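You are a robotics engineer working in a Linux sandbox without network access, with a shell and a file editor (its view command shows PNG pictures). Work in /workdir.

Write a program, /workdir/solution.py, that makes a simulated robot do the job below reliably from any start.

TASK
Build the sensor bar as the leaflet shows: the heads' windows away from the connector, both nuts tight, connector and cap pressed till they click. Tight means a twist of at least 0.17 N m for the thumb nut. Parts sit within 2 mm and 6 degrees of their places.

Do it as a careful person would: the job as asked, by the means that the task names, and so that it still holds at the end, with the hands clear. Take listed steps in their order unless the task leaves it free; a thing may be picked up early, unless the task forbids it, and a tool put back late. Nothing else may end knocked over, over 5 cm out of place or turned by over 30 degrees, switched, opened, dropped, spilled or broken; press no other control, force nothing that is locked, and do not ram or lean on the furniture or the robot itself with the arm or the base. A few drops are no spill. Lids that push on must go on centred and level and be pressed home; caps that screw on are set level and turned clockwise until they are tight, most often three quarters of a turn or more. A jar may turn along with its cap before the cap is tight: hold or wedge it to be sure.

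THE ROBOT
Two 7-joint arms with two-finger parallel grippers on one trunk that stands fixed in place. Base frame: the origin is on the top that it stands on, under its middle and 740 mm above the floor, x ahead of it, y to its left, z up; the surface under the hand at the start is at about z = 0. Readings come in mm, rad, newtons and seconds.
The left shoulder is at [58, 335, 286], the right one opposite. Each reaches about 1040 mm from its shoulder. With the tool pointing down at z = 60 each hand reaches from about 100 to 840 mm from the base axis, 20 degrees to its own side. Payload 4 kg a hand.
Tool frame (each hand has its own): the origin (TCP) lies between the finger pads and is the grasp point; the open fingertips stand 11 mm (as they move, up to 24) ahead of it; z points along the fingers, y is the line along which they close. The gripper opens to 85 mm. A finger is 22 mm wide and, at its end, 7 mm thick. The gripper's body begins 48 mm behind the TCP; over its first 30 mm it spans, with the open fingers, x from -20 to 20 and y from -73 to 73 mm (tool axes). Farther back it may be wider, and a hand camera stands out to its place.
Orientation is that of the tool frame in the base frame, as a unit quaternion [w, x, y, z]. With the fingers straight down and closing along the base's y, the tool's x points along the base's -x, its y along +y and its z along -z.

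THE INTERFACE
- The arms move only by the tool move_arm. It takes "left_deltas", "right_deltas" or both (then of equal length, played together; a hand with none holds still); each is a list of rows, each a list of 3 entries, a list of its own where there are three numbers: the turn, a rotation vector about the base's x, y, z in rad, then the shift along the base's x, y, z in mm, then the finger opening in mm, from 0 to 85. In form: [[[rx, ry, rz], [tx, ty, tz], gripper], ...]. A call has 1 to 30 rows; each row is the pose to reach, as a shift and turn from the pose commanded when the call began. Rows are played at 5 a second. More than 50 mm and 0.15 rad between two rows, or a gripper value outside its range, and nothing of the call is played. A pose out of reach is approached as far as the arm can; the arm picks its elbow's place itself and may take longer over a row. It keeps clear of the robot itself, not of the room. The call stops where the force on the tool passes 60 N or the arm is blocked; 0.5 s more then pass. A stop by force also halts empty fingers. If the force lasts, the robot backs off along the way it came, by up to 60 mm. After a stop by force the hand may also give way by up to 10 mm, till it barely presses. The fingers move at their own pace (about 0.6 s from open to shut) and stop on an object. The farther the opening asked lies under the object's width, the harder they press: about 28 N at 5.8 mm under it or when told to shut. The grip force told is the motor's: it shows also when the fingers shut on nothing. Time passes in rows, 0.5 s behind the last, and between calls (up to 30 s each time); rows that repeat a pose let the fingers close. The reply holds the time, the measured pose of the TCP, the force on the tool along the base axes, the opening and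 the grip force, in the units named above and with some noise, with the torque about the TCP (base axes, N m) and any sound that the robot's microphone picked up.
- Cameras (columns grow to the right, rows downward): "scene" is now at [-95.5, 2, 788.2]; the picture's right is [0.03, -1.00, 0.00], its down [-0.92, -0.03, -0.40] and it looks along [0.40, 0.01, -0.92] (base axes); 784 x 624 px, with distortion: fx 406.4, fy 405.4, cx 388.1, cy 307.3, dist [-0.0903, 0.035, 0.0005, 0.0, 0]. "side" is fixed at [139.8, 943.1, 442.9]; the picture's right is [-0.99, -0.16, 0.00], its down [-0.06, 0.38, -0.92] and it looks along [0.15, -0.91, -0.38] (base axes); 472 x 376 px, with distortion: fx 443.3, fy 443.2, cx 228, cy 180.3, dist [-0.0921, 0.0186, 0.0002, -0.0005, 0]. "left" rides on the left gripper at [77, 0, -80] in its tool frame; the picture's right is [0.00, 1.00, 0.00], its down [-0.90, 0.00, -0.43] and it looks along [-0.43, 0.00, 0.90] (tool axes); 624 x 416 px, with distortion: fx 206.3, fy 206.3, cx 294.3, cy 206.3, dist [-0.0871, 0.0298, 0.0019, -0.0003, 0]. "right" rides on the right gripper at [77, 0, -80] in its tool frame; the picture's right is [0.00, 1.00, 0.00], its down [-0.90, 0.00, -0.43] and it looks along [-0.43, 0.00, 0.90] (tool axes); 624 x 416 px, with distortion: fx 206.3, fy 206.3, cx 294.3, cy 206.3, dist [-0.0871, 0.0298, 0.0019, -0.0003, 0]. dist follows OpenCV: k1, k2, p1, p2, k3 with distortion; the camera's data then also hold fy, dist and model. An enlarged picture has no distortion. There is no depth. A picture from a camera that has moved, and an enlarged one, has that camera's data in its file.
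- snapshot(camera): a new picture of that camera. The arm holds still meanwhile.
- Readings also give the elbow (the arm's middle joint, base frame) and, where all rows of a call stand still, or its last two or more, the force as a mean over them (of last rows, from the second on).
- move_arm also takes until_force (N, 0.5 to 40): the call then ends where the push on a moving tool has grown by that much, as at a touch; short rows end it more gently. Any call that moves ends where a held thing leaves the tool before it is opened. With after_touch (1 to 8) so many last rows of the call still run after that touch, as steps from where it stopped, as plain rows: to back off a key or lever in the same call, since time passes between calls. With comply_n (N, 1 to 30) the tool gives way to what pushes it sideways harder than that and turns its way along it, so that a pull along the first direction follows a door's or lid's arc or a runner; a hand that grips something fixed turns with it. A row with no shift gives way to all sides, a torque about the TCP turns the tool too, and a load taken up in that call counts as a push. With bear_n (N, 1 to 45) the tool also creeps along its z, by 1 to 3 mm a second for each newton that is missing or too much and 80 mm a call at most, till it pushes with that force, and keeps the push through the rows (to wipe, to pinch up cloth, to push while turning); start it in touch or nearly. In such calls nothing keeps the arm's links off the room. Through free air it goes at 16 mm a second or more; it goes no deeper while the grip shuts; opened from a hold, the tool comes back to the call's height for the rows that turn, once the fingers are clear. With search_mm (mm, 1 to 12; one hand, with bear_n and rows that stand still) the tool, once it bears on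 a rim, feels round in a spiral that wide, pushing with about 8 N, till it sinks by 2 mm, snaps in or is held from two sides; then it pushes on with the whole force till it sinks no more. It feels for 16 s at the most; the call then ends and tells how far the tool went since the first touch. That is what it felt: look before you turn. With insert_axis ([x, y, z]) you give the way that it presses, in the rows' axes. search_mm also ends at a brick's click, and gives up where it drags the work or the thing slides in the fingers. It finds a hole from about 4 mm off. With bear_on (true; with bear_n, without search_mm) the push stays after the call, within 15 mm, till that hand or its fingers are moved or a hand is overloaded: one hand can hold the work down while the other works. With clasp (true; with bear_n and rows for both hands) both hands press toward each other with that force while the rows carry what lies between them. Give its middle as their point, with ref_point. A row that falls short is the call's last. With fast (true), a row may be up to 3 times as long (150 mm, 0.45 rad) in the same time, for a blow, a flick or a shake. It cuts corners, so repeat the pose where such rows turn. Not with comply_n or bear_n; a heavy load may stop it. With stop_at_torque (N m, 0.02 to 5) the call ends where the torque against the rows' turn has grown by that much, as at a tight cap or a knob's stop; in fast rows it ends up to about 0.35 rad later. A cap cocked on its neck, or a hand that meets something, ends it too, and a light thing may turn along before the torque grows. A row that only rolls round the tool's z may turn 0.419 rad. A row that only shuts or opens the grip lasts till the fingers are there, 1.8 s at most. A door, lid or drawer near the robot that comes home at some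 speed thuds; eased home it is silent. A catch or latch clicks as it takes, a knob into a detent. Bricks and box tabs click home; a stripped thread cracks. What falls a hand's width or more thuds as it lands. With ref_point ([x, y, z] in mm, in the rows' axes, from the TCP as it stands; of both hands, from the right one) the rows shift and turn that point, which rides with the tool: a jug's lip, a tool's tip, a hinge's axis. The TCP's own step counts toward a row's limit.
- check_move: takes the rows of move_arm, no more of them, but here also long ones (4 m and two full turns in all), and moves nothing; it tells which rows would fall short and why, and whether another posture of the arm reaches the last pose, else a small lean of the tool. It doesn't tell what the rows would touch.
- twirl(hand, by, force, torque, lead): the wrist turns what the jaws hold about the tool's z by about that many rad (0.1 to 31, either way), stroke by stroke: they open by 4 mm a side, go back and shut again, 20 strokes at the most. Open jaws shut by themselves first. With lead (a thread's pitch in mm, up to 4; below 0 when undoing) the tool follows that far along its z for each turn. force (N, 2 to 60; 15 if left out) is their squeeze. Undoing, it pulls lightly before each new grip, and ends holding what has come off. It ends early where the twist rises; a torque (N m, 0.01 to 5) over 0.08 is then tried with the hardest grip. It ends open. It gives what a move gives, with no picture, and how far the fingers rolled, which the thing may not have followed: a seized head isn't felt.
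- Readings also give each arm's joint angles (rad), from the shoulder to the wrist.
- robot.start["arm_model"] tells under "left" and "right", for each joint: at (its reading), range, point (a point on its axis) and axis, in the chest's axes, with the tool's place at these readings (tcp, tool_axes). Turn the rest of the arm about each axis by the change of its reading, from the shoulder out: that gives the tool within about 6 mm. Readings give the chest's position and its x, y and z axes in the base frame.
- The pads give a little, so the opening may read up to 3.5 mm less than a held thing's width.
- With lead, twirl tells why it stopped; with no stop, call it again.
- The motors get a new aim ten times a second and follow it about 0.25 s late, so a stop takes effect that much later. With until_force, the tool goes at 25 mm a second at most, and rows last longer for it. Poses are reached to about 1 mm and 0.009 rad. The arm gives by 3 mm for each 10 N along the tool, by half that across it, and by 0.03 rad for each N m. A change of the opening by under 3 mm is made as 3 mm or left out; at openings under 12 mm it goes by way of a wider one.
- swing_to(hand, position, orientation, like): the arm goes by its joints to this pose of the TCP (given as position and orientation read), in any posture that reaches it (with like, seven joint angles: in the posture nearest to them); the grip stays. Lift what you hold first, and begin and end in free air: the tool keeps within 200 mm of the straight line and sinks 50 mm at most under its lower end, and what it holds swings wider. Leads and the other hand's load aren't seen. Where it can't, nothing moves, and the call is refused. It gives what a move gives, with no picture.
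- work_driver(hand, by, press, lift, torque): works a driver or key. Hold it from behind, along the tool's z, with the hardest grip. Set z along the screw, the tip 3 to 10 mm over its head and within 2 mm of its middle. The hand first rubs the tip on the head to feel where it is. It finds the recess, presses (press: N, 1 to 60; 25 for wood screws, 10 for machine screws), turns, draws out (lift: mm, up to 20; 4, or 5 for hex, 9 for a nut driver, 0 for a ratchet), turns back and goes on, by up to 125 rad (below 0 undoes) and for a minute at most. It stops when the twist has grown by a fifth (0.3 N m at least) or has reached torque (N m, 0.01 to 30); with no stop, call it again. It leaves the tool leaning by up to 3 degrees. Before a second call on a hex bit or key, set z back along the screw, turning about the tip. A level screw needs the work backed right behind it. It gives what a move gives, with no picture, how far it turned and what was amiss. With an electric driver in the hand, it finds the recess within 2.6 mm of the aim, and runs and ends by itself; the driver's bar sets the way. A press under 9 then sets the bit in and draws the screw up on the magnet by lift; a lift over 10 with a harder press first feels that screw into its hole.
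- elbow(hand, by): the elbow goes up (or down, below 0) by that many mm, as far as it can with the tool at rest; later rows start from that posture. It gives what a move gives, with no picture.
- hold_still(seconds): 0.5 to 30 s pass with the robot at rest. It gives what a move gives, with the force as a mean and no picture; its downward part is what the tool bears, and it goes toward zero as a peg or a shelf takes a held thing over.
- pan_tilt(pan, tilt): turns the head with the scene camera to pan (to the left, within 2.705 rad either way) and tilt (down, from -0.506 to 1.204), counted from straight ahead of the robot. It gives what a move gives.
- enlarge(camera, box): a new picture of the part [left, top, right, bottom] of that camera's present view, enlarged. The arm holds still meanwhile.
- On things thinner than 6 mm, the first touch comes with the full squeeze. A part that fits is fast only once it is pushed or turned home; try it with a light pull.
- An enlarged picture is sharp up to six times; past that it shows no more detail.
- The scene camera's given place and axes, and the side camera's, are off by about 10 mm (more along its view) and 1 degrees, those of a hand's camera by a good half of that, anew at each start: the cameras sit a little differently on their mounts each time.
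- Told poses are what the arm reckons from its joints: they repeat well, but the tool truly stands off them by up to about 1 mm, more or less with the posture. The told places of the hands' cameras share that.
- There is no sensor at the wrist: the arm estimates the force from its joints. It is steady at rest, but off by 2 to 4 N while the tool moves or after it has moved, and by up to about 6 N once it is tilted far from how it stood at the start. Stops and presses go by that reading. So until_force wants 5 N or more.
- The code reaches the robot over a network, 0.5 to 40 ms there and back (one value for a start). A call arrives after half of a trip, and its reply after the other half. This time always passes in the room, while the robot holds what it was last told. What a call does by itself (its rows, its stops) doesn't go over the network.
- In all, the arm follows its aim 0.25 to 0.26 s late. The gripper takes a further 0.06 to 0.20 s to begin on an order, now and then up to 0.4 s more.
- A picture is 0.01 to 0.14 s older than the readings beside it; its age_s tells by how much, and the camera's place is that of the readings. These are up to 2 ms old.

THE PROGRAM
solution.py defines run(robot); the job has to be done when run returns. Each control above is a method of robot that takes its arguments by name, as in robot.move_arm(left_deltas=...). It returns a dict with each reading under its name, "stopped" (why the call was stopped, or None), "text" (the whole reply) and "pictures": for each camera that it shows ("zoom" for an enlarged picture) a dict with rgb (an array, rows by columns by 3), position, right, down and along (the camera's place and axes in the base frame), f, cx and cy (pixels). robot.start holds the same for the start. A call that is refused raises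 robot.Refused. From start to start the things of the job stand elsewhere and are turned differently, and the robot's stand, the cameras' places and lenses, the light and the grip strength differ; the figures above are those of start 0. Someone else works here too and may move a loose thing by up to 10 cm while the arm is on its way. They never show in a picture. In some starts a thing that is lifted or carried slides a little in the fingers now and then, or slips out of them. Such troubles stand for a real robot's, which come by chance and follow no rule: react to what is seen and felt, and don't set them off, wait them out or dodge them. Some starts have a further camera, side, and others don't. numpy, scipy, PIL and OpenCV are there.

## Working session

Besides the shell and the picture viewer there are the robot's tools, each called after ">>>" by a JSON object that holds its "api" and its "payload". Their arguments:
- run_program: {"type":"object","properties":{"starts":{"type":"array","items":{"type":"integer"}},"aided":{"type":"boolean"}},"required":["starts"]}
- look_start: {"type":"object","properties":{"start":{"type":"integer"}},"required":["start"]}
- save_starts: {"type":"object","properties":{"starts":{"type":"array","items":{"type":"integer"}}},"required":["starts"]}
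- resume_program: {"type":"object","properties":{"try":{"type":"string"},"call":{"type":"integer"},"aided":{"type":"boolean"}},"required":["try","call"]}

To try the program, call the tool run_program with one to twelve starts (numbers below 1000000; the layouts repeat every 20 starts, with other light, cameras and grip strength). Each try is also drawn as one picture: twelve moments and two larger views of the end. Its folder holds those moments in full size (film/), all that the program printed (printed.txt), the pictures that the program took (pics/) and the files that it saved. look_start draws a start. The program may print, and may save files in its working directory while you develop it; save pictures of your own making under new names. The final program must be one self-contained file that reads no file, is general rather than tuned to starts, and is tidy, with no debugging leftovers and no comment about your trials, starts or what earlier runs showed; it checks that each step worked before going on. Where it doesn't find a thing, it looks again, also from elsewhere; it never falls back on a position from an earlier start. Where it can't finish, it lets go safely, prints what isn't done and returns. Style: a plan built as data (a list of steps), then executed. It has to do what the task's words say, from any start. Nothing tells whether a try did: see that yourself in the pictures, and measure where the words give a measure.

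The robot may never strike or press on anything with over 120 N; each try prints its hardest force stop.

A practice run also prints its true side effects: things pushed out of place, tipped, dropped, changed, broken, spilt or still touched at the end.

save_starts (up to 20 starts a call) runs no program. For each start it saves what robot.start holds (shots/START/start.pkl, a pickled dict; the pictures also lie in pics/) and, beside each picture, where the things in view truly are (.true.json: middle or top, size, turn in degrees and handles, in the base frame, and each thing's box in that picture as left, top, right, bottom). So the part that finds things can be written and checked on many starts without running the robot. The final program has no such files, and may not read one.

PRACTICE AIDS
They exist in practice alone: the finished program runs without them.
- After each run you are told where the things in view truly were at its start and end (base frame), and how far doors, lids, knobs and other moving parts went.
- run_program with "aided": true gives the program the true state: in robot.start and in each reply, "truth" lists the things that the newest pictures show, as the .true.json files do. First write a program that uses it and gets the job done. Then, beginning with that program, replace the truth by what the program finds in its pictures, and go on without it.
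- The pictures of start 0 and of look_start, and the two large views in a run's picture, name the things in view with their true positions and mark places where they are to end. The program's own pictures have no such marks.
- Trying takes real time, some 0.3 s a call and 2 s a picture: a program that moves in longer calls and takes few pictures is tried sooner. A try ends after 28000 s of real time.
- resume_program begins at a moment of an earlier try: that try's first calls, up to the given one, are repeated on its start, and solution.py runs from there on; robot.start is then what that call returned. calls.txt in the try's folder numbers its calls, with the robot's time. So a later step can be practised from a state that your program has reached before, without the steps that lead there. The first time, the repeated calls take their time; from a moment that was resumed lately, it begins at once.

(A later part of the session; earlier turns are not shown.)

```bash
cd /workdir && cat src/h_hands.py
```

```text
# ---------------------------------------------------------------- grasps

@dataclass
class Grasp:
    tool: np.ndarray        # the tool's pose when the fingers have shut
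    width: float
    lean_after: float       # the tool's lean when it sets the thing down again
    cost: float
    opening: float = 0

    def way_in(self):
        """Where the tool starts, and where it pauses to look."""
        near = self.tool @ shift(z=-35)
        return [shift(z=70) @ near, near]


def level_way(yaw):
    return np.array([np.cos(yaw), np.sin(yaw), 0])


def tool_at(tips, yaw, lean, width, offset=0):
    """The tool with its fingertips' middle over a point, and their lower corner at its height."""
    lifted = shift(z=np.sin(abs(lean)) * FINGER + np.sin(lean) * -offset)
    return lifted @ above(tips, yaw, lean) @ shift(offset, 0, -fingertip(width))


def top_grasps(thing, leans):
    """Grasps from above, which leave a thing lying the way it does."""
    kind, points = thing.kind, thing.shape.points
    if thing.upright:
        base, tips, first, spacing = thing.pose, (0, 0, kind.hold[0]), 0, 180
    else:
        base, tips, spacing = np.eye(4), np.r_[thing.middle[:2], thing.level + 1.5], 90
        first = heading(thing.pose, 2 * (thing.pose[2, 2] > -0.7))
    if kind.repeat == 0 and abs(thing.pose[2, 2]) > 0.7:
        spacing = 15
    for yaw, lean, offset in itertools.product(first + np.arange(0, 360, spacing) * DEG,
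                                               np.array(leans) * DEG, kind.offsets):
        width = kind.hold[1] if thing.upright else np.ptp(points @ level_way(yaw + 90 * DEG))
        aside = offset + np.clip(16 * lean, -8, 8)      # brings the fingers' lower corner near the middle
        if kind.long or abs(aside) < 9 and FINGER * np.sin(abs(lean)) - aside * np.sin(lean) < 2.5:
            yield Grasp(base @ tool_at(tips, yaw, lean, width, aside), width, lean,
                        0.4 * abs(offset) + 12 * abs(lean))


def tipping_grasps(thing):
    """Slanting grasps that tip a thing by a quarter turn toward standing upright."""
    kind, points, lying = thing.kind, thing.shape.points, thing.pose[2, 2] > -0.7
    height = kind.tipping[0] if lying else min(kind.tipping[0], 0)
    aheads = [heading(thing.pose, 2) + np.pi] if lying else (
        heading(thing.pose) + np.arange(0, 360, 180 if kind.repeat else 30) * DEG)
    for ahead, lean in itertools.product(aheads, np.array([55, 50, 45, -35, -40, -45]) * DEG):
        way = level_way(ahead)
        width = np.ptp(points @ level_way(ahead + 90 * DEG))
        if lying and not kind.repeat:
            width = kind.tipping[1]
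        tips = thing.middle + way * (((points - thing.middle) @ way).max() - height - FINGER * np.cos(lean))
        tips[2] = thing.level + 1
        yield Grasp(tool_at(tips, ahead + np.pi * (lean > 0), lean, width), width,
                    lean - np.sign(lean) * 90 * DEG, 20 * min(abs(lean - 55 * DEG), abs(lean + 25 * DEG)))


def pivot(point, lean):
    """A turn about the y direction through a point."""
    return frame(point) @ turn(y=lean) @ frame(-point)


def squared(thing, axis):
    """A thing's pose, turned about its middle till it lies flush against a plane across this axis."""
    normal = thing.pose[axis, :3]
    flat = thing.kind.repeat or abs(normal[2]) > 0.7
    face = thing.pose[:3, :3] @ unit(normal * (abs(normal) == abs(normal).max() if flat else (1, 1, 0)))
    spin = unit(np.cross(face, np.eye(3)[axis])) * np.arccos(min(1, face[axis]))
    return nudge(frame(thing.middle), np.r_[0, 0, 0, spin]) @ frame(-thing.middle) @ thing.pose


def landing(arm):
    """The poses of the load and the tool when it is set down at the origin."""
    load = arm.load
    rest = squared(replace(load, pose=above((0, 0, 0), 0, arm.lean) @ load.pose), 2)
    rest = load.kind.lying(frame(axes=rest[:3, :3]))
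    tool = rest @ inv(load.pose)
    return rest, shift(z=max(0, 0.8 - carry(tool, hand_points(arm.opening)[0])[:, 2].min())) @ tool


# ---------------------------------------------------------------- handling

# How unsure the pose of a small and of a long thing in the fingers is, in the tool's axes.
HELD = (0.3, 0.2, 1, 0, 0.012, 0), (1.5, 0.7, 1.5, 0.01, 0.04, 0.01)
# How it may have slid there, from the likeliest on: across the fingers, downward, and about their grip.
SLIDES = [([0], [0], [0]), ([0], [-3, 3, 6, 9], [0]), ([0, -5, 5], [0, 4, 8], [0, -0.2, 0.2, -0.4, 0.4])]


class Fitter(Bench):
    """Takes things up and puts them in their places."""

    def passages(self, room, poses, hand):
        """Postures at the first pose from which the tool can move on through the others."""
        for start in room.arm.postures(poses[0]):
            joints = start
            for pose in poses:
                joints = room.arm.solve(pose, joints)
                if joints is None or room.spare(joints, hand) < 0:
                    break
            else:
                yield start

    def roomy(self, thing, grasps, arm):
        """The grasps that have room, each as far open as fits, the best first."""
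        room, options = self.room(arm, thing), []
        for grasp in grasps:
            for margin in (5, 2.5):
                opening = grasp.width + 2 * margin
                gap = min(room.gap(carry(grasp.tool, points), needs)
                          for points, needs in map(hand_points, (opening, grasp.width)))
                if gap > 0:
                    failures = sum(angle_between(grasp.tool, tool) < 0.5 for tool in thing.failed)
                    cost = grasp.cost - margin - min(gap, 4) + angle_between(grasp.tool, arm.pose)
                    options.append(replace(grasp, opening=opening, cost=cost + 6 * failures))
                    break
        return sorted(options, key=lambda grasp: grasp.cost)

    def feasible(self, thing, arms, grasps):
        """Those of the grasps that these arms can make, the best first: arm, grasp, first posture."""
        grasps = self.roomy(thing, grasps, arms[0]) if arms else []
        for arm in arms:
            room = self.room(arm, thing)
            for grasp in grasps:
                poses = grasp.way_in() + [grasp.tool, shift(z=60) @ grasp.tool]
                for joints in itertools.islice(self.passages(room, poses, hand_points(grasp.opening)), 2):
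                    yield arm, grasp, joints

    def onward_grasps(self, thing, placers):
        """Grasps that take an upright thing to the bar, or that tip any other."""
        arms = self.nearest_arms(thing.middle)
        if thing.upright:
            return self.feasible(thing, [arm for arm in arms if arm in placers], top_grasps(thing, [0]))
        return self.feasible(thing, arms, tipping_grasps(thing))

    def reach_for(self, grasps):
        """Brings a hand over the first of these grasps that it has a way to; gives arm and grasp, or None."""
        for arm, grasp, joints in itertools.islice(grasps, 12):
            with contextlib.suppress(NoWay):
                arm.grip(grasp.opening)
                self.enter(arm, [joints])
                return arm, grasp
        return None

    def take(self, thing, arm, grasp):
        """Takes up the thing that the hand is over."""
        thing.failed.append(grasp.tool)
        views = [arm.look(around(thing.shape, 12))]
        arm.go(grasp.way_in()[1], until_force=12)
        views.append(arm.look(around(thing.shape, 12)))
        found = refine(thing, [view.behind(self.solids(thing)) for view in views[1 - thing.kind.long:]])
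        if found.score < 0.3:
            raise Trouble(f"the {thing.name} isn't where it was")
        tool = found.pose @ inv(thing.pose) @ grasp.tool
        arm.go(tool @ shift(z=-22), until_force=8)
        arm.go(tool, 4, until_force=8)
        arm.grip(0)
        if not -4.5 < arm.opening - grasp.width < 2.5:
            raise Trouble(f"the fingers have missed the {thing.name}")
        self.things.remove(thing)
        arm.load = Thing(thing.name, inv(arm.pose) @ found.pose, thing.failed[:-1])
        arm.load.pose = shift(y=-arm.load.middle[1]) @ squared(arm.load, 1)
        if thing.upright and not thing.kind.repeat:
            arm.load.pose = arm.load.pose @ turn(z=-heading(DOWN @ arm.load.pose))
        arm.held, arm.taken, arm.lean = arm.opening, arm.load.pose, grasp.lean_after
        arm.go(shift(z=15) @ arm.aim, 8)

    def view_load(self, arm):
        return arm.look(carry(arm.pose, around(arm.load.shape, 12)))

    def measure_load(self, arm, views):
        """Finds out how the load sits in the fingers."""
        load, tool = arm.load, views[0].tool
        views = views if load.kind.long else views[:1]
        found = Fit(tool @ arm.taken, 0, -1)
        for slides in SLIDES:
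            slack = HELD[load.kind.long or slides is SLIDES[-1]]
            guesses = [shift(z=-drop) @ tool @ shift(x) @ pivot(load.middle, lean) @ arm.taken
                       for x, drop, lean in itertools.product(*slides)]
            best = max((fit(load.kind.shape, guess, views, slack, 3, tool[:3, :3]) for guess in guesses), key=SUPPORT)
            if best.support > found.support + 0.15:
                found = best
            if found.score > 0.55:
                break
        if found.score < 0.3:
            raise Trouble(f"the {load.name} isn't seen in the fingers")
        load.pose = inv(tool) @ found.pose
        if load.kind.long or apart(load.pose, arm.taken) > 2:
            arm.taken = load.pose

    def let_go(self, arm, margin=4):
        """Opens the fingers and draws back; gives the thing that was held."""
        thing = replace(arm.load, pose=arm.pose @ arm.load.pose)
        arm.load = None
        self.things.insert(0, thing)
        arm.grip(arm.held + 2 + 2 * margin)
        arm.go(arm.aim @ shift(z=-30), 10)
        arm.go(shift(z=60) @ arm.aim)
        return thing

    def free_places(self, arm, tool):
        """Frames on the bare bench with room all round, the handiest for this tool pose first."""
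        grid = np.array([(x, self.bar[1, 3] + y, 6) for x in range(120, 541, 30) for y in range(-540, 541, 30)])
        strain = np.array([abs(norm(grid[:, :2] - one.foot[:2], axis=1) - 440) for one in self.arms])
        costs = 0.1 * strain[self.arms.index(arm)] + 0.04 * norm(grid - arm.pose[:3, 3], axis=1)
        solids, places = self.solids(), []
        for yaw in np.arange(0, 360, 30) * DEG:
            line = grid[:, None] + np.outer(np.linspace(-0.5, 0.5, 9), arm.load.kind.size * level_way(yaw))
            free = np.min([solid.distance(line.reshape(-1, 3)) for solid in solids], 0).reshape(-1, 9).min(1)
            total = costs + 12 * angle_between(turn(z=yaw) @ tool, arm.pose) - 0.6 * np.minimum(free, 75)
            places += [(cost, shift(x, y) @ turn(z=yaw)) for cost, (x, y, _) in zip(total[free > 30], grid[free > 30])]
        return [place for _, place in sorted(places, key=operator.itemgetter(0))]

    def set_aside(self, arm, placers):
        """Sets the load down on the bare bench, where it is easy to take for one of these arms."""
        room, options = self.room(arm), []
        rest, tool = landing(arm)
        back = tool @ shift(z=-30)
        for place in self.free_places(arm, tool):
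            if sum(apart(place, other) < 70 for other, _ in options) < 2:
                poses = [place @ pose for pose in (shift(z=50) @ tool, tool, back, shift(z=60) @ back)]
                joints = next(self.passages(room, poses, hand_points(arm.opening + 10)), None)
                if joints is not None and any(self.onward_grasps(Thing(arm.load.name, place @ rest), placers)):
                    options.append((place, joints))
            if len(options) == 8:
                break
        options.sort(key=lambda option: arm.effort(option[1]) // 1)
        place = options[self.convey(arm, [joints for _, joints in options])][0]
        with contextlib.suppress(Trouble):
            self.measure_load(arm, [self.view_load(arm)])
        rest, tool = landing(arm)
        arm.go(shift(z=10) @ place @ tool, 10, until_force=8)
        arm.slide(shift(z=-0.6) @ place @ tool, 2, until_force=5)
        self.let_go(arm).pose = place @ rest

    # at the bar

    def placers(self, step):
        """The arms that reach a step's seat."""
        tips = carry(self.bar @ step.seat, (0, 0, KINDS[step.name].hold[0] + 24))
        return [arm for arm in self.arms if all(
            any(True for _ in arm.postures(above(tips + (0, 0, rise), heading(self.bar) + yaw)))
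            for rise in (0, 110) for yaw in (0, np.pi))]

    def measure_bar(self, arm, views, but=None):
        """Finds out where the bar stands by this arm's reckoning."""
        if arm.load:
            views = [view.behind(arm.load.shape.moved(view.tool).solids) for view in views]
        found = fit(self.built(but), arm.bar, views, (1.5, 1.5, 1, 0.003, 0.003, 0.005), 2.5)
        if found.score < 0.3:
            raise Trouble("the bar isn't seen")
        arm.bar = found.pose

    def view_seat(self, arm, step, high):
        """Views of the whole bar, and close up of a seat with what is up to this high over it."""
        kind = KINDS[step.name]
        end = np.sign(carry(inv(self.bar) @ arm.pose, CAMERA[:3, 3])[0]) * STUDS[1]
        close = area((end, 0), (35, 35), 0, high) if kind.long else area((0, 0), (24, 24), 0, high)
        return [arm.look(carry(self.bar @ step.seat, close)),
                arm.look(carry(self.bar, area((15, 0), (140, 45), 0, 60)))]

    def approach(self, arm, step):
        """Carries the load to over its seat, or beside it if it would hide the bar; gives the seat."""
        load, room = arm.load, self.room(arm)
        seats = [step.seat @ turn(z=yaw * DEG) for yaw in range(0, 360, load.kind.repeat or 180)]
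        seats.sort(key=lambda seat: -(seat @ inv(load.pose))[0, 0] * step.seat[0, 3])
        options = []
        for seat, aside in itertools.product(seats, (-55, 55) if load.kind.long else (0,)):
            poses = [arm.bar @ shift(0, y, step.rise + z) @ seat @ inv(load.pose)
                     for y, z in ((aside, 25), (0, 12), (0, 4))]
            options += [(seat, joints) for joints in itertools.islice(
                self.passages(room, poses, hand_points(arm.opening)), 2)]
        if not step.seat[0, 3]:
            options.sort(key=lambda option: arm.effort(option[1]))
        return options[self.convey(arm, [joints for _, joints in options])][0]

    def line_up(self, arm, step):
        """Brings the load exactly over its seat; gives the tool's pose that seats it."""
        load, seat = arm.load, self.approach(arm, step)
        high = step.rise + 12 + load.kind.shape.points[:, 2].max()
        views = self.view_seat(arm, step, high) if load.kind.long else [self.view_load(arm)]
        self.measure_load(arm, views)
        if load.kind.long:
            self.measure_bar(arm, views)
        goal = arm.bar @ seat @ inv(load.pose)
        arm.go(shift(z=step.rise + 12) @ goal, 15, until_force=8)
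        for _ in range(4):
            views = self.view_seat(arm, step, high)
            self.measure_load(arm, views)
            self.measure_bar(arm, views)
            last, goal = goal, arm.bar @ seat @ inv(load.pose)
            arm.go(shift(z=step.rise + 12) @ goal)
            if apart(last, goal) < 1.5 and angle_between(last, goal) < 0.02:
                break
        return goal

    def put_in(self, arm, step):
        """Lowers the load into its seat, as far as it goes without force."""
        for _ in range(3):
            goal = self.line_up(arm, step)
            arm.go(shift(z=step.rise + 4) @ goal, 4, until_force=8)
            arm.slide(shift(z=step.stop - 1) @ goal, 2, until_force=8)
            if arm.pose[2, 3] - goal[2, 3] > step.stop + 1.5:
                arm.bear(10, search_mm=2)
            if arm.pose[2, 3] - goal[2, 3] < step.stop + 1.5:
                return goal
            arm.go(shift(z=step.rise + 15) @ goal, 10)
        raise Trouble(f"the {step.name} doesn't go in")

    def sits(self, arm, step):
        """Whether this arm's camera sees a step's part in its place."""
        shape = KINDS[step.name].shape
        views = self.view_seat(arm, step, shape.points[:, 2].max())
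        self.measure_bar(arm, [view.behind(step.shape.moved(arm.bar).solids) for view in views], step)
        views = [view.behind(self.built(step).moved(arm.bar).solids) for view in views]
        seat = arm.bar @ step.seat
        found = fit(shape, seat, views, (1, 1, 0.5, 0.02, 0.02, 0.04), 3)
        due, seen = (views[0].project(carry(pose, shape.points)) for pose in (seat, found.pose))
        miss = norm(seen - due, axis=1) / views[0].scale(carry(seat, shape.points))
        return found.score > 0.3 and miss.max() < 2

    def inspect(self, step):
        """Whether a step's part is seen in its place, from one side or another."""
        place = carry(self.bar @ step.seat, KINDS[step.name].shape.points).max(0)
        place[:2] = (self.bar @ step.seat)[:2, 3]
        return any(self.sits(self.face(place, 230, side), step) for side in range(2))

    def fetch(self, step):
        """Gets a step's part into a hand, upright; gives the arm."""
        placers = self.placers(step)
        for _ in range(5):
            thing = self.locate(step.name)
            onward = self.reach_for(self.onward_grasps(thing, placers))
            found = onward or self.reach_for(self.feasible(
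                thing, self.nearest_arms(thing.middle), top_grasps(thing, [0, 15, -15, 30, -30])))
            if not found:
                raise Trouble(f"no hand can get at the {step.name}")
            arm, grasp = found
            self.take(thing, arm, grasp)
            if onward and thing.upright:
                return arm
            self.set_aside(arm, placers)
        raise Trouble(f"the {step.name} won't come to hand")

    def do(self, step):
        """Fetches a step's part, fits it, and makes sure that it sits."""
        arm = self.fetch(step)
        arm.clicked = False
        goal = self.put_in(arm, step)
        if step.finish:
            step.finish(arm, goal)
        thing = self.let_go(arm)
        if not (self.sits(arm, step) or self.inspect(step)):
            raise Trouble(f"the {step.name} doesn't sit in its place")
        self.things.remove(thing)
        self.done.append(step)

    def look_over(self):
        """Checks the small parts that lie loose in the bar; any that has shifted is to be done again."""
        for step in list(itertools.takewhile(lambda step: not KINDS[step.name].long, self.done[::-1])):
            if not step.finish and not self.inspect(step):
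                self.done.remove(step)
                self.things.insert(0, Thing(step.name, self.bar @ step.seat))

    def recover(self, carrying):
        """Empties the hands and lifts them clear; a load is carried to the bench, or else put down where it is."""
        for arm in self.arms:
            load = arm.load
            if load and arm.opening < arm.held - 4:
                arm.load, self.lost[load.name] = None, carry(arm.pose, load.middle)
            elif load and carrying and arm.order == 0:
                self.set_aside(arm, self.arms)
            elif load:
                if arm.order == 0:
                    arm.slide(shift(z=-arm.pose[2, 3]) @ arm.aim, 4, until_force=6)
                self.let_go(arm)
            if arm not in self.parked:
                arm.grip(max(arm.order, min(OPEN, arm.opening + 8)))
                arm.slide(shift(z=max(0, 130 - arm.pose[2, 3])) @ arm.aim, 15, until_force=15)
```

```bash
cd /workdir && cat src/i_plan.py; cat harness.py; cat drv.py; cat build.sh; cat ed.py; cat lg.sh
```

```text
# ---------------------------------------------------------------- the job

def press(arm, goal):
    """Presses the load home till it clicks."""
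    for force in (18, 26, 36):
        if not arm.clicked:
            arm.bear(force)
    if not arm.clicked:
        raise Trouble(f"the {arm.load.name} doesn't click")


def screw(arm, goal):
    """Turns the load down its thread till it is tight: 0.17 N m, and more if the grip allows."""
    for torque in (0.25, 0.25, 0.25, 0.25, 0.22, 0.19):
        if arm.twirl(torque):
            return
        arm.go(shift(z=max(0, goal[2, 3] + 1 - arm.pose[2, 3])) @ arm.aim)
    raise Trouble(f"the {arm.load.name} doesn't get tight")


@dataclass(eq=False)
class Step:
    name: str               # the part
    seat: np.ndarray        # its place in the bar's frame
    entry: float            # the height at which it meets what guides it there
    stop: float = 0         # how far over its seat it comes to rest by itself
    finish: object = None   # what takes it the rest of the way

    @property
    def rise(self):
        return self.entry - self.seat[2, 3]

    @property
    def shape(self):
        return KINDS[self.name].shape.moved(self.seat)


PLAN = [
    Step("board", shift(0, 0, BASE_TOP), STUD_TOP),
    *[Step("head", shift(x, 0, 26), 29) for x in POCKETS],
    Step("connector", shift(SOCKET, 0, 12.3), 21, 3, press),
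    Step("baffle", shift(0, 0, 21), STUD_TOP),
    *[Step(f"{colour} lens", shift(x, 0, 40), 45)
      for colour, x in zip(("red", "green", "yellow", "purple"), SEATS)],
    Step("cover", shift(0, 0, 45), STUD_TOP),
    *[Step("nut", shift(x, 0, 53), STUD_TOP, 6, screw) for x in STUDS],
    Step("cap", shift(SOCKET, 0, 30), 41, 5, press),
]
TRIES = 8       # for each step


def work(fitter):
    """Goes through the plan; a step that fails is cleared up and tried again."""
    tries = collections.Counter()
    while fitter.to_do():
        step = fitter.to_do()[0]
        tries[step] += 1
        if tries[step] > TRIES:
            raise Trouble(f"the {step.name} has failed {TRIES} times")
        try:
            fitter.do(step)
            if any(KINDS[coming.name].long for coming in fitter.to_do()[:1]):
                fitter.look_over()
        except Trouble as trouble:
            print(f"Trouble with the {step.name}: {trouble}.")
            persist(fitter.recover, (True, True, False))


def run(robot):
    fitter = Fitter(robot)
    try:
        persist(fitter.survey, (0, 30))
        work(fitter)
    except Trouble as trouble:
        print(f"Giving up: {trouble}.")
    finally:
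        with contextlib.suppress(Trouble):
            persist(fitter.recover, (True, False))
            for arm in fitter.arms:
                fitter.park(arm)
        left = ", ".join(step.name for step in fitter.to_do())
        print(f"Not fitted: {left}." if left else "The sensor bar is built.")
"""dev only: logging, checkpoints"""
import sys,os,time,pickle,traceback
import core
from dbg import *
LOG=None; T0=time.time(); N=[0]; ROB=None
def log(*a):
    print('%4.0fs c%d'%(time.time()-T0,N[0]),*a,file=LOG,flush=True)
class Rob:
    def __init__(s,r,start=None): s.r=r; s.start=start or r.start; s.Refused=r.Refused; s.truth=None
    def __getattr__(s,n):
        f=getattr(s.r,n)
        def call(**k):
            N[0]+=1
            try: r=f(**k)
            except s.Refused as e: log('   REFUSED',n,e); raise
            if 'truth' in r and r['truth']: s.truth=r['truth']
            if n in('move_arm','swing_to','twirl','hold_still'):
                side=k.get('hand') or ('left' if 'left_deltas' in k else 'right')
                how={a:b for a,b in k.items() if 'deltas' not in a and a not in('hand','position','orientation','like')}
                t=r['text']; extra=[l for l in t.split('\n') if not l.startswith(('left','right','chest','head','clock'))]
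                if n=='twirl': log('twirl',k['torque'],r[side+'_position'],[l for l in t.split('\n') if l.startswith(('fingers','strokes','stopped'))])
                if 'heard' in t: log('HEARD',[l for l in t.split('\n') if 'heard' in l])
                log('     ',n,side,how or '',np.array(r[side+'_position']),'F',np.array(r[side+'_force']),'op',r[side+'_opening'],'t',r['clock'],r['stopped'] or '',' | '.join(extra)[:600] if 0 else '')
            return r
        return call
K=[0]
def wrap(cls,name,show=None):
    f=getattr(cls,name)
    def g(self,*a,**k):
        try: r=f(self,*a,**k)
        except Trouble as e: log('!!',name,e); raise
        if show: log(name,show(self,r,*a))
        return r
    setattr(cls,name,g)
_fit=core.fit; LAST=[]
def fit2(shape,guess,views,*a,**k):
    r=_fit(shape,guess,views,*a,**k); caller=sys._getframe(1).f_code.co_name
    if caller=='<genexpr>': caller=sys._getframe(2).f_code.co_name
    if caller in('evidence','refine','measure_load','measure_bar','sits'):
        d=between(guess,r.pose); K[0]+=1
        log('   fit',K[0],caller,'score %.2f sup %.2f'%(r.score,r.support),d[:3],d[3:]/DEG)
        if K[0]<600 and caller!='evidence': cv2.imwrite('fit_%03d_%s.jpg'%(K[0],caller),np.hstack([cv2.resize(draw(v,shape,r.pose,n=500 if len(shape.solids)>3 else 150),(624,414)) for v in views]))
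    return r
core.fit=fit2
wrap(Bench,'update',lambda s,r,t,v,*a:f'{t.name} {r:.2f} {pp(t.pose)}')
wrap(Bench,'search',lambda s,r,n,*a:f'{n} '+'; '.join(pp(t.pose) for t in r))
wrap(Bench,'calibrate',lambda s,r,arm,*a:f'{arm.side} {arm.mount_error[:3,3]} {pp(s.bar)}')
wrap(Fitter,'take',lambda s,r,t,arm,g:f'{t.name} {arm.side} {pp(g.tool)} w {g.width:.1f} op {g.opening:.1f} cost {g.cost:.1f}')
wrap(Fitter,'measure_load',lambda s,r,arm,v:pp(DOWN@arm.load.pose))
wrap(Fitter,'put_in',lambda s,r,arm,st:f'{st.name} over goal {between(r,arm.pose)[:3]}')
for n in('set_aside','locate','line_up'): wrap(Fitter,n)
def save(b,tag):
    r=b.robot; b.robot=None
    for a in b.arms: a.robot=None
    pickle.dump((b,r.start,N[0]),open(f'state_{tag}.pkl','wb')); b.robot=r
    for a in b.arms: a.robot=r
    log('== saved',tag)
def begin(robot,state=None):
    global LOG
    LOG=open('log.txt','w')
    if not state: return Fitter(Rob(robot))
    b,st,N[0]=pickle.load(open(state,'rb')); b.robot=Rob(robot,st)
    for a in b.arms:
        a.robot=b.robot
        for k,v in dict(clicked=False,taken=None,lean=0).items(): a.__dict__.setdefault(k,v)
    b.done=[min((p for p in PLAN if p.name==d.name),key=lambda p:apart(p.seat,d.seat)) for d in b.done]
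    return b

class Stop(Exception): pass
def main(robot,state,last):
    b=begin(robot,state)
    do=Fitter.do
    def do2(s,step):
        i=PLAN.index(step)
        if i>last: raise Stop
        log('STEP',i,step.name)
        try: do(s,step)
        except Trouble as e: log('TROUBLE',step.name,e); raise
        save(s,i+1)
    Fitter.do=do2
    rec=Fitter.recover
    def rec2(s,c):
        if any(a.load for a in s.arms) or s.to_do(): save(s,'t%d'%N[0])
        log('RECOVER',c); rec(s,c)
    Fitter.recover=rec2
    sv=Fitter.survey
    def sv2(s,a):
        if not s.things: sv(s,a); save(s,0)
    Fitter.survey=sv2
    def once(r): core.Fitter=Fitter; return b
    core.Fitter=once
    try: core.run(b.robot)
    except Stop: pass
    except Exception as e: log(traceback.format_exc()); print('CRASH',repr(e))
    finally: core.Fitter=Fitter
    log('END')
for n in('sits','inspect'): wrap(Fitter,n,lambda s,r,*a:f'{a[-1].name} {r}')
import sys
state=sys.argv[1] if len(sys.argv)>1 and sys.argv[1]!='-' else None
last=int(sys.argv[2]) if len(sys.argv)>2 else 99
import shutil,time,os
tag=time.strftime('%d%H%M%S'); d=f'/workdir/snap/{tag}'; os.makedirs(d)
for f in('core.py','harness.py','dbg.py'): shutil.copy('/workdir/'+f,d)
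open('/workdir/solution.py','w').write(f'''import sys; sys.path[:0]=[{d!r},'/workdir']
import harness
def run(robot):
    harness.main(robot,{state!r},{last})
''')
if state:
    import pickle,core; print('call',pickle.load(open(state,'rb'))[2])
#!/bin/bash
cd /workdir; cat src/[a-z]_*.py > core.py
def edit(f,*pairs):
    f='/workdir/src/'+f; s=open(f).read()
    for a,b in zip(pairs[::2],pairs[1::2]):
        assert s.count(a)==1,(f,a,s.count(a))
        s=s.replace(a,b)
    open(f,'w').write(s)
def cut(f,a,b,new):
    f='/workdir/src/'+f; s=open(f).read(); i=s.index(a); j=s.index(b,i) if b else len(s)
    open(f,'w').write(s[:i]+new+s[j:])
#!/bin/bash
# lg.sh RUN [all]
f=$(ls -d /workdir/runs/$1*/log.txt | head -1)
if [ -z "$2" ]; then grep -v "^ *[0-9]*s c[0-9]*       " $f; else cat $f; fi | grep -v "fit.*measure_load" | sed -E 's/^ *[0-9]+s //; s/  +/ /g; s/the force on the tool changed by as much as was asked; the commanded pose now lies on the row.s line, as far along as the tool got/TOUCH/g' | cut -c1-${W:-200}
```

View /workdir/start0/pics/000_scene.png

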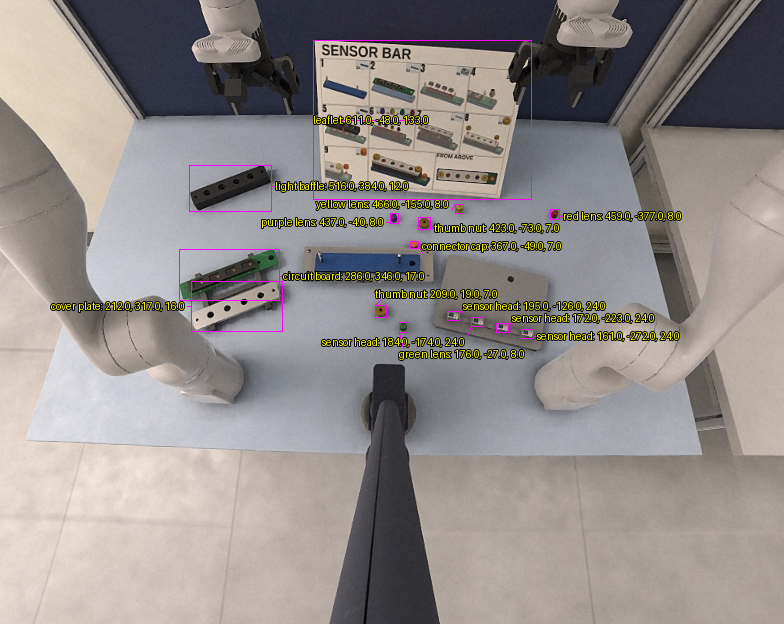

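```bash
cd /workdir && cat t33.py; cat dbg.py; cat fakeall.sh; ls; ls runs | tail -20; cat tsurvey.py
```

```text
from dbg import *
b=state('030_start208','t184'); arm=b.arms[1]; arm.load=None
v=pv('030_start208',218,arm); v=v.behind([s.moved(v.tool) for s in hand_solids(8)]); place=np.array([456.7,-209.8,40])
kind=KINDS['head']; levels=b.levels_near('head',place,170); print(levels); solids=b.solids(); vb=v.behind(solids)
t=time.time()
rough=[(s,p) for l in levels for s,p in spot(kind,vb,place,(170,170),l,kind.rests,3)]; print(len(rough),time.time()-t)
rough=[(s,p) for s,p in rough if b.could_lie(Thing('head',p),solids)]
for s,p in sorted(rough,key=lambda x:-x[0])[:30]:
    f=fit(kind.shape,p,[vb],(3,3,.5,0,0,.1),2.5); print('%.2f'%s,pp(p),'fit %.2f %.2f'%(f.score,f.support))
print([ (round(s,2),pp(p)) for s,p in spot(kind,vb,(458,-214),(12,12),0,kind.rests[:1],1)], vb.shows(np.array([[458,-214,5.]])), v.shows(np.array([[458,-214,5.]])))
im=vb.flat(shift(*place[:2],5),(170,170),1); cv2.imwrite('v/a.png',np.hstack([np.clip(im[0][...,::-1],0,255),np.clip(im[0][...,::-1],0,255)*im[1][...,None]]))
from core import *
import pickle,json,glob,time
from sheet import sheet
np.set_printoptions(precision=2,suppress=True,linewidth=170)
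def draw(view,shape,pose,im=None,col=(0,255,255),k=1,n=220):
    if im is None: im=cv2.resize(np.ascontiguousarray(np.clip(view.rgb[...,::-1],0,255)).astype(np.uint8),None,fx=k,fy=k,interpolation=cv2.INTER_CUBIC)
    p,t,s=edges(shape,pose,view.pose[:3,3],shape.girth/n,True); p=p[view.shows(p)]
    for u in view.project(p): cv2.circle(im,tuple(np.round(((u+.5)*k-.5)*8).astype(int)),5,col,-1,cv2.LINE_AA,3)
    return im
def crop(view,pts,im,k=1,pad=15,size=None):
    u=view.project(pts)*k; lo=np.maximum(u.min(0)-pad,0).astype(int); hi=(u.max(0)+pad).astype(int)
    c=im[lo[1]:hi[1],lo[0]:hi[0]]
    if c.size==0: c=im
    if size: s=size/max(c.shape[:2]); c=cv2.resize(c,None,fx=s,fy=s,interpolation=cv2.INTER_CUBIC)
    return c
def pp(P): return '%s yaw %.1f tilt %.1f'%(P[:3,3],heading(P)/DEG,np.arccos(np.clip(P[2,2],-1,1))/DEG)
def state(run,k): return pickle.load(open(glob.glob(f'/workdir/runs/{run}*/state_{k}.pkl')[0],'rb'))[0]
def pv(run,n,arm):
    f=glob.glob(f'/workdir/runs/{run}*/pics/{n:03d}_zoom.json')[0]; p=json.load(open(f)); p['rgb']=cv2.imread(f[:-4]+'png')[...,::-1]
    v=View(p,arm.mount_error,arm.gains); v.tool=v.told@inv(CAMERA); return v
def flatim(v,plane,half,grain,tick=5,gain=1):
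    im=np.ascontiguousarray(np.clip(v.flat(plane,half,grain)[0]*gain,0,255).astype(np.uint8)[::-1,:,::-1]); h,w=im.shape[:2]
    for x in np.arange(-int(half[0]/tick),int(half[0]/tick)+1)*tick:
        for y in np.arange(-int(half[1]/tick),int(half[1]/tick)+1)*tick:
            cv2.circle(im,(int(round(w//2+x/grain)),int(round(h//2-y/grain))),1 if x or y else 2,(0,255,255),-1)
    return im
Shape.creases=[]
export OMP_NUM_THREADS=1 OPENBLAS_NUM_THREADS=1; timeout 560 python3 fake.py 0 1 2 3 4 5 6 7 8 9 > /tmp/a 2>&1 & timeout 560 python3 fake.py 10 11 12 13 14 15 16 17 18 19 > /tmp/b 2>&1; wait; cat /tmp/a /tmp/b | sed -E 's/ [a-z ]{4}:[lr]0//g'
E5.pkl
__pycache__
ba.py
ba2.py
build.sh
core.py
data.py
dbg.py
dev.py
drv.py
dump.py
ed.py
fake.py
fakeall.sh
geo.py
harness.py
kin.py
lg.sh
m1.py
m2.py
pics
runs
sheet.py
shots
snap
solution.py
src
src_old1
src_old2
src_old3
start0
stats.py
t1.py
t10.py
t11.py
t12.py
t13.py
t14.py
t15.py
t16.py
t17.py
t18.py
t19.py
t2.py
t20.py
t21.py
t22.py
t23.py
t24.py
t25.py
t26.py
t27.py
t28.py
t29.py
t3.py
t30.py
t31.py
t32.py
t33.py
t4.py
t5.py
t6.py
t7.py
t8.py
t9.py
tsurvey.py
tune.py
v
024_start1
025_start1
026_start1
027_start1
028_start100
028_start108
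028_start110
028_start115
029_start100
029_start104
029_start107
029_start108
029_start110
029_start115
030_start201
030_start207
030_start208
030_start210
030_start212
030_start213
from data import *
import core
cv2.setNumThreads(1)
_c=core.confirm; LAST=[]
def c2(kind,rough,views,count=1):
    r=_c(kind,rough,views,count+1); LAST[:]=r; return r[:count]
core.confirm=c2
for s in map(int,sys.argv[1:]):
    t0=time.time(); d=balanced(s); b=Bench.__new__(Bench); b.bar=d['cal']['left'][1]; b.leaflet=LEAFLET.moved(d['leaflet']).solids; b.racks=[]; b.done=[]; b.things=[]
    views=[(v,np.array(v.cell)) for v in d['sweep']]; out=[]
    for name,kind in KINDS.items():
        count=max(1,sum(step.name==name for step in PLAN)); rests=kind.rests[:1] if kind.repeat else kind.rests
        th=b.search(name,views,(190,280),[kind.level],rests,count); T=true_of(s,name)
        for t in th:
            b.things.append(t)
            if kind.long and kind.level: b.racks+=RACK.moved(t.pose@shift(kind.middle[0])).solids
        e=[min([norm(t.middle[:2]-c[:2]) for t in th]+[999]) for c in T]
        ups=''.join('U' if t.upright else 's' if t.pose[2,2]>-.7 else 'd' for t in th)
        out.append('%s %s%s %.2f/%.2f'%(name[:3],'' if ups.strip('U')=='' else ups,'' if max(e+[0])<5 else '!!%d'%max(e),min([f.support for f in LAST[:count]]+[9]),LAST[count].support if len(LAST)>count else 0))
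    print(s,'%ds'%(time.time()-t0),' | '.join(out),flush=True)
```

```bash
cd /workdir && grep -n '"connector": ' src_old*/*.py snap/*/core.py | awk -F: '{$1="";$2="";print}' | uniq -c; W=170 ./lg.sh 030_start210 | grep -n -A45 "STEP 5" | head -90; ls runs/030_start210/*.pkl
```

```text
      1       "connector"  Kind(CONNECTOR, ROUND),
      5       "connector"  Kind(CONNECTOR, ROUND, hold=(14.2, 12), tipping=(14.7, 12)),
159:c211 STEP 5 connector
160-c218 fit 82 evidence score 0.41 sup 0.40 [-0.96 -0.33 -0.07] [ 0. 0. -0.01]
161-c218 search tray [ 322.01 -259.69 0. ] yaw -88.9 tilt 0.0
162-c218 fit 83 evidence score 0.48 sup 0.46 [ 1.95 -0. -0.02] [-0. -0.02 -0. ]
163-c218 update tray 0.46 [ 322.01 -259.69 0. ] yaw -88.9 tilt 0.0
164-c218 fit 84 evidence score 0.67 sup 0.81 [ 0.05 -0.24 -0.1 ] [-0.04 0.01 -1.49]
165-c218 update yellow lens 0.81 [ 446.29 -189.3 0. ] yaw 0.4 tilt 0.0
166-c218 fit 85 evidence score 0.62 sup 0.69 [-0.95 2.35 -0.07] [ 0.04 0.02 -1.08]
167-c218 update purple lens 0.69 [431.68 -64.05 0. ] yaw 5.3 tilt 0.0
168-c218 fit 86 evidence score 0.53 sup 0.56 [-2.39 0.94 0.01] [-0.01 -0. 4.59]
169-c218 update connector 0.56 [366.43 -58.84 9.5 ] yaw 175.0 tilt 90.0
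170-c219 fit 87 evidence score 0.58 sup 0.80 [-0.74 0.51 -0.06] [ 0.02 -0. 0.44]
171-c219 search connector [365.63 -58.21 9.5 ] yaw 175.4 tilt 90.0
172-c219 fit 88 evidence score 0.58 sup 0.80 [ 0.06 -0.11 -0.06] [ 0.02 -0. 0.08]
173-c219 update connector 0.80 [365.63 -58.21 9.5 ] yaw 175.4 tilt 90.0
174-c219 fit 89 refine score 0.58 sup 0.80 [ 0.06 -0.11 -0.06] [ 0.02 -0. 0.08]
175-c219 fit 90 refine score 0.58 sup 0.80 [-0.78 0.76 -2.23] [-0.62 3.54 0.37]
176-c224 fit 91 refine score 0.58 sup 0.79 [-0.45 -0.81 -0. ] [ 0.05 -0. 0.36]
177-c224 fit 92 refine score 0.53 sup 0.78 [0.11 0.21 0.02] [ 1.17 -1.09 -1.06]
178-c228 take connector right [368.49 -72.49 25.28] yaw -4.6 tilt 180.0 w 28.0 op 38.0 cost -2.9
179-c233 measure_load [ 4.01 -13.55 -16.21] yaw 0.0 tilt 90.0
180-c240 fit 143 evidence score 0.33 sup 0.34 [-2.81 -3.73 -0. ] [-0. -0. 2.44]
181-c240 search connector [180.06 106.28 9.5 ] yaw 10.0 tilt 90.0
182-c240 fit 144 evidence score 0.39 sup 0.41 [ 0.23 0. -0.02] [ 0.01 0. -0.68]
183-c240 search connector [200.67 -43.47 21.8 ] yaw 137.9 tilt 90.0
184-c240 fit 145 evidence score 0.33 sup 0.35 [ 1.78 -1.44 -0.02] [ 0.01 -0.01 5.1 ]
185-c240 update connector 0.00 [180. 109.93 9.5 ] yaw -180.0 tilt 90.0
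186-c241 fit 146 evidence score 0.12 sup -0.11 [-0.02 -0.4 -0.01] [-0.01 0. -6. ]
187-c241 search connector 
188-c241 search connector [179.93 105.73 9.5 ] yaw 9.3 tilt 90.0
189-c241 fit 147 evidence score 0.26 sup 0.23 [ 0.07 -0.02 -0.01] [ 0.03 0. -0.18]
190-c241 update connector 0.00 [180. 109.93 9.5 ] yaw -180.0 tilt 90.0
191-c241 fit 148 refine score 0.12 sup -0.11 [-0.02 -0.4 -0.01] [-0.01 0. -6. ]
192-c241 fit 149 refine score 0.12 sup -0.11 [-0.87 -0.25 -1.36] [0.02 0.1 2.72]
193-c243 fit 150 evidence score 0.28 sup 0.27 [ 1.2 -3.25 -0.02] [ 0.01 -0. -7.08]
194-c243 search connector [181.85 98.45 0. ] yaw 0.0 tilt 0.0
195-c243 fit 151 evidence score 0.29 sup 0.29 [-0.34 -1.73 -0.01] [-0.01 -0.01 -0.08]
196-c243 search connector [206.58 -41.24 21.8 ] yaw 161.2 tilt 90.0
197-c243 fit 152 evidence score 0.35 sup 0.36 [ 0.06 0. -0. ] [ 0.01 -0. 0.2 ]
198-c243 update connector 0.00 [180. 109.93 9.5 ] yaw -180.0 tilt 90.0
199-c244 fit 153 evidence score 0.20 sup 0.11 [-0.85 -2.5 0.01] [-0. 0. 8.43]
200-c244 search connector 
201-c244 search connector [180.24 104.19 9.5 ] yaw 1.7 tilt 90.0
202-c244 fit 154 evidence score 0.29 sup 0.27 [0.94 0.45 0.01] [0. 0. 6.15]
203-c244 update connector 0.00 [180. 109.93 9.5 ] yaw -180.0 tilt 90.0
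204-c244 fit 155 refine score 0.20 sup 0.11 [-0.85 -2.5 0.01] [-0. 0. 8.43]
--
416:c387 STEP 5 connector
417-c389 fit 267 evidence score 0.70 sup 0.75 [ 0.2 -1.21 -0.03] [ 0.01 -0.02 0.24]
418-c389 update nut 0.75 [ 202.89 -115.63 0. ] yaw -0.2 tilt 0.0
419-c389 fit 268 evidence score 0.00 sup 0.07 [ 0.74 0.64 -0. ] [ 0. -0. -0.]
420-c389 search connector 
421-c389 search connector [ 159.79 -117.68 9.5 ] yaw 144.6 tilt 90.0
422-c389 fit 269 evidence score 0.47 sup 0.51 [-0.52 0.09 -0.01] [ 0.02 -0.01 -1.32]
423-c389 update connector 0.51 [ 159.79 -117.68 9.5 ] yaw 144.6 tilt 90.0
424-c390 fit 270 evidence score 0.27 sup 0.25 [-1.9 1.36 -0. ] [ 0.01 -0.01 -3.24]
425-c390 search connector [ 161.97 -115.59 9.5 ] yaw 152.0 tilt 90.0
426-c390 fit 271 evidence score 0.21 sup 0.11 [-0.25 0.46 0.02] [ 0.02 -0.01 -1. ]
427-c390 search connector [ 157.89 -116.31 9.5 ] yaw 141.4 tilt 90.0
428-c390 fit 272 evidence score 0.27 sup 0.24 [-0.05 0.03 -0.01] [ 0.01 -0.01 -0.21]
429-c390 update connector 0.00 [ 159.79 -117.68 9.5 ] yaw 144.6 tilt 90.0
430-c390 fit 273 refine score 0.27 sup 0.25 [-1.9 1.36 -0. ] [ 0.01 -0.01 -3.24]
431-c390 fit 274 refine score 0.32 sup 0.35 [6.29 5.86 4.44] [ 9.11 -11.6 7.68]
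432-c399 fit 275 evidence score 0.60 sup 0.49 [-1.03 -1.69 -0.09] [ 0.11 -0.05 -0.04]
433-c399 update tray 0.49 [ 322.01 -259.69 0. ] yaw -88.9 tilt 0.0
434-c399 fit 276 evidence score 0.02 sup -0.11 [ 1.46 -1.34 -0.01] [0. 0. 0.]
435-c399 search nut 
436-c399 search nut 
437-c399 update nut 0.00 [207.28 -41.48 0. ] yaw 0.4 tilt 0.0
438-c399 fit 277 evidence score 0.72 sup 0.90 [ 0.34 -1.97 -0.1 ] [-0. 0. 1.23]
439-c399 update nut 0.90 [ 202.89 -115.63 0. ] yaw -0.2 tilt 0.0
440-c399 fit 278 evidence score 0.59 sup 0.84 [ 0.82 0.34 -0.01] [0. 0.02 3.19]
441-c399 update cap 0.84 [ 177.93 -185.54 8.5 ] yaw 74.1 tilt 90.0
442-c399 fit 279 evidence score 0.43 sup 0.46 [-1.48 -0.46 0.01] [ 0. -0. -6.3]
443-c399 update connector 0.46 [ 159.79 -117.68 9.5 ] yaw 144.6 tilt 90.0
444-c400 fit 280 evidence score 0.26 sup 0.21 [-0.59 -1.12 0. ] [-0. 0. 2.04]
445-c400 search connector [ 173.28 -106.75 0. ] yaw 1.3 tilt 0.0
446-c400 fit 281 evidence score 0.41 sup 0.52 [ 0.01 -0.02 -0.02] [0. 0.01 1.61]
447-c400 update connector 0.52 [ 173.28 -106.75 0. ] yaw 1.3 tilt 0.0
448-c400 fit 282 refine score 0.41 sup 0.52 [ 0.01 -0.02 -0.02] [0. 0.01 1.61]
449-c400 fit 283 refine score 0.60 sup 0.90 [14.86 -2.3 38.66] [-1.43 10.18 7.14]
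450-c405 fit 284 refine score 0.41 sup 0.51 [-0.14 0.05 -0. ] [-0.02 0. -2.61]
451-c405 fit 285 refine score 0.62 sup 0.93 [ 9.89 0.14 29.46] [ 0.03 13.57 -1.77]
452-c408 !! take the fingers have missed the connector
453-c408 TROUBLE connector the fingers have missed the connector
454-c408 == saved t408
455-c408 RECOVER True
456:c410 STEP 5 connector
457-c412 fit 286 evidence score 0.63 sup 0.51 [-0.95 -2.08 -0.01] [-0.02 0. 0.03]
458-c412 update tray 0.51 [ 322.01 -259.69 0. ] yaw -88.9 tilt 0.0
runs/030_start210/state_0.pkl
runs/030_start210/state_1.pkl
runs/030_start210/state_2.pkl
runs/030_start210/state_3.pkl
runs/030_start210/state_4.pkl
runs/030_start210/state_5.pkl
runs/030_start210/state_t385.pkl
runs/030_start210/state_t408.pkl
runs/030_start210/state_t545.pkl
runs/030_start210/state_t558.pkl
runs/030_start210/state_t711.pkl
runs/030_start210/state_t724.pkl
runs/030_start210/state_t846.pkl
runs/030_start210/state_t859.pkl
runs/030_start210/state_t861.pkl
```

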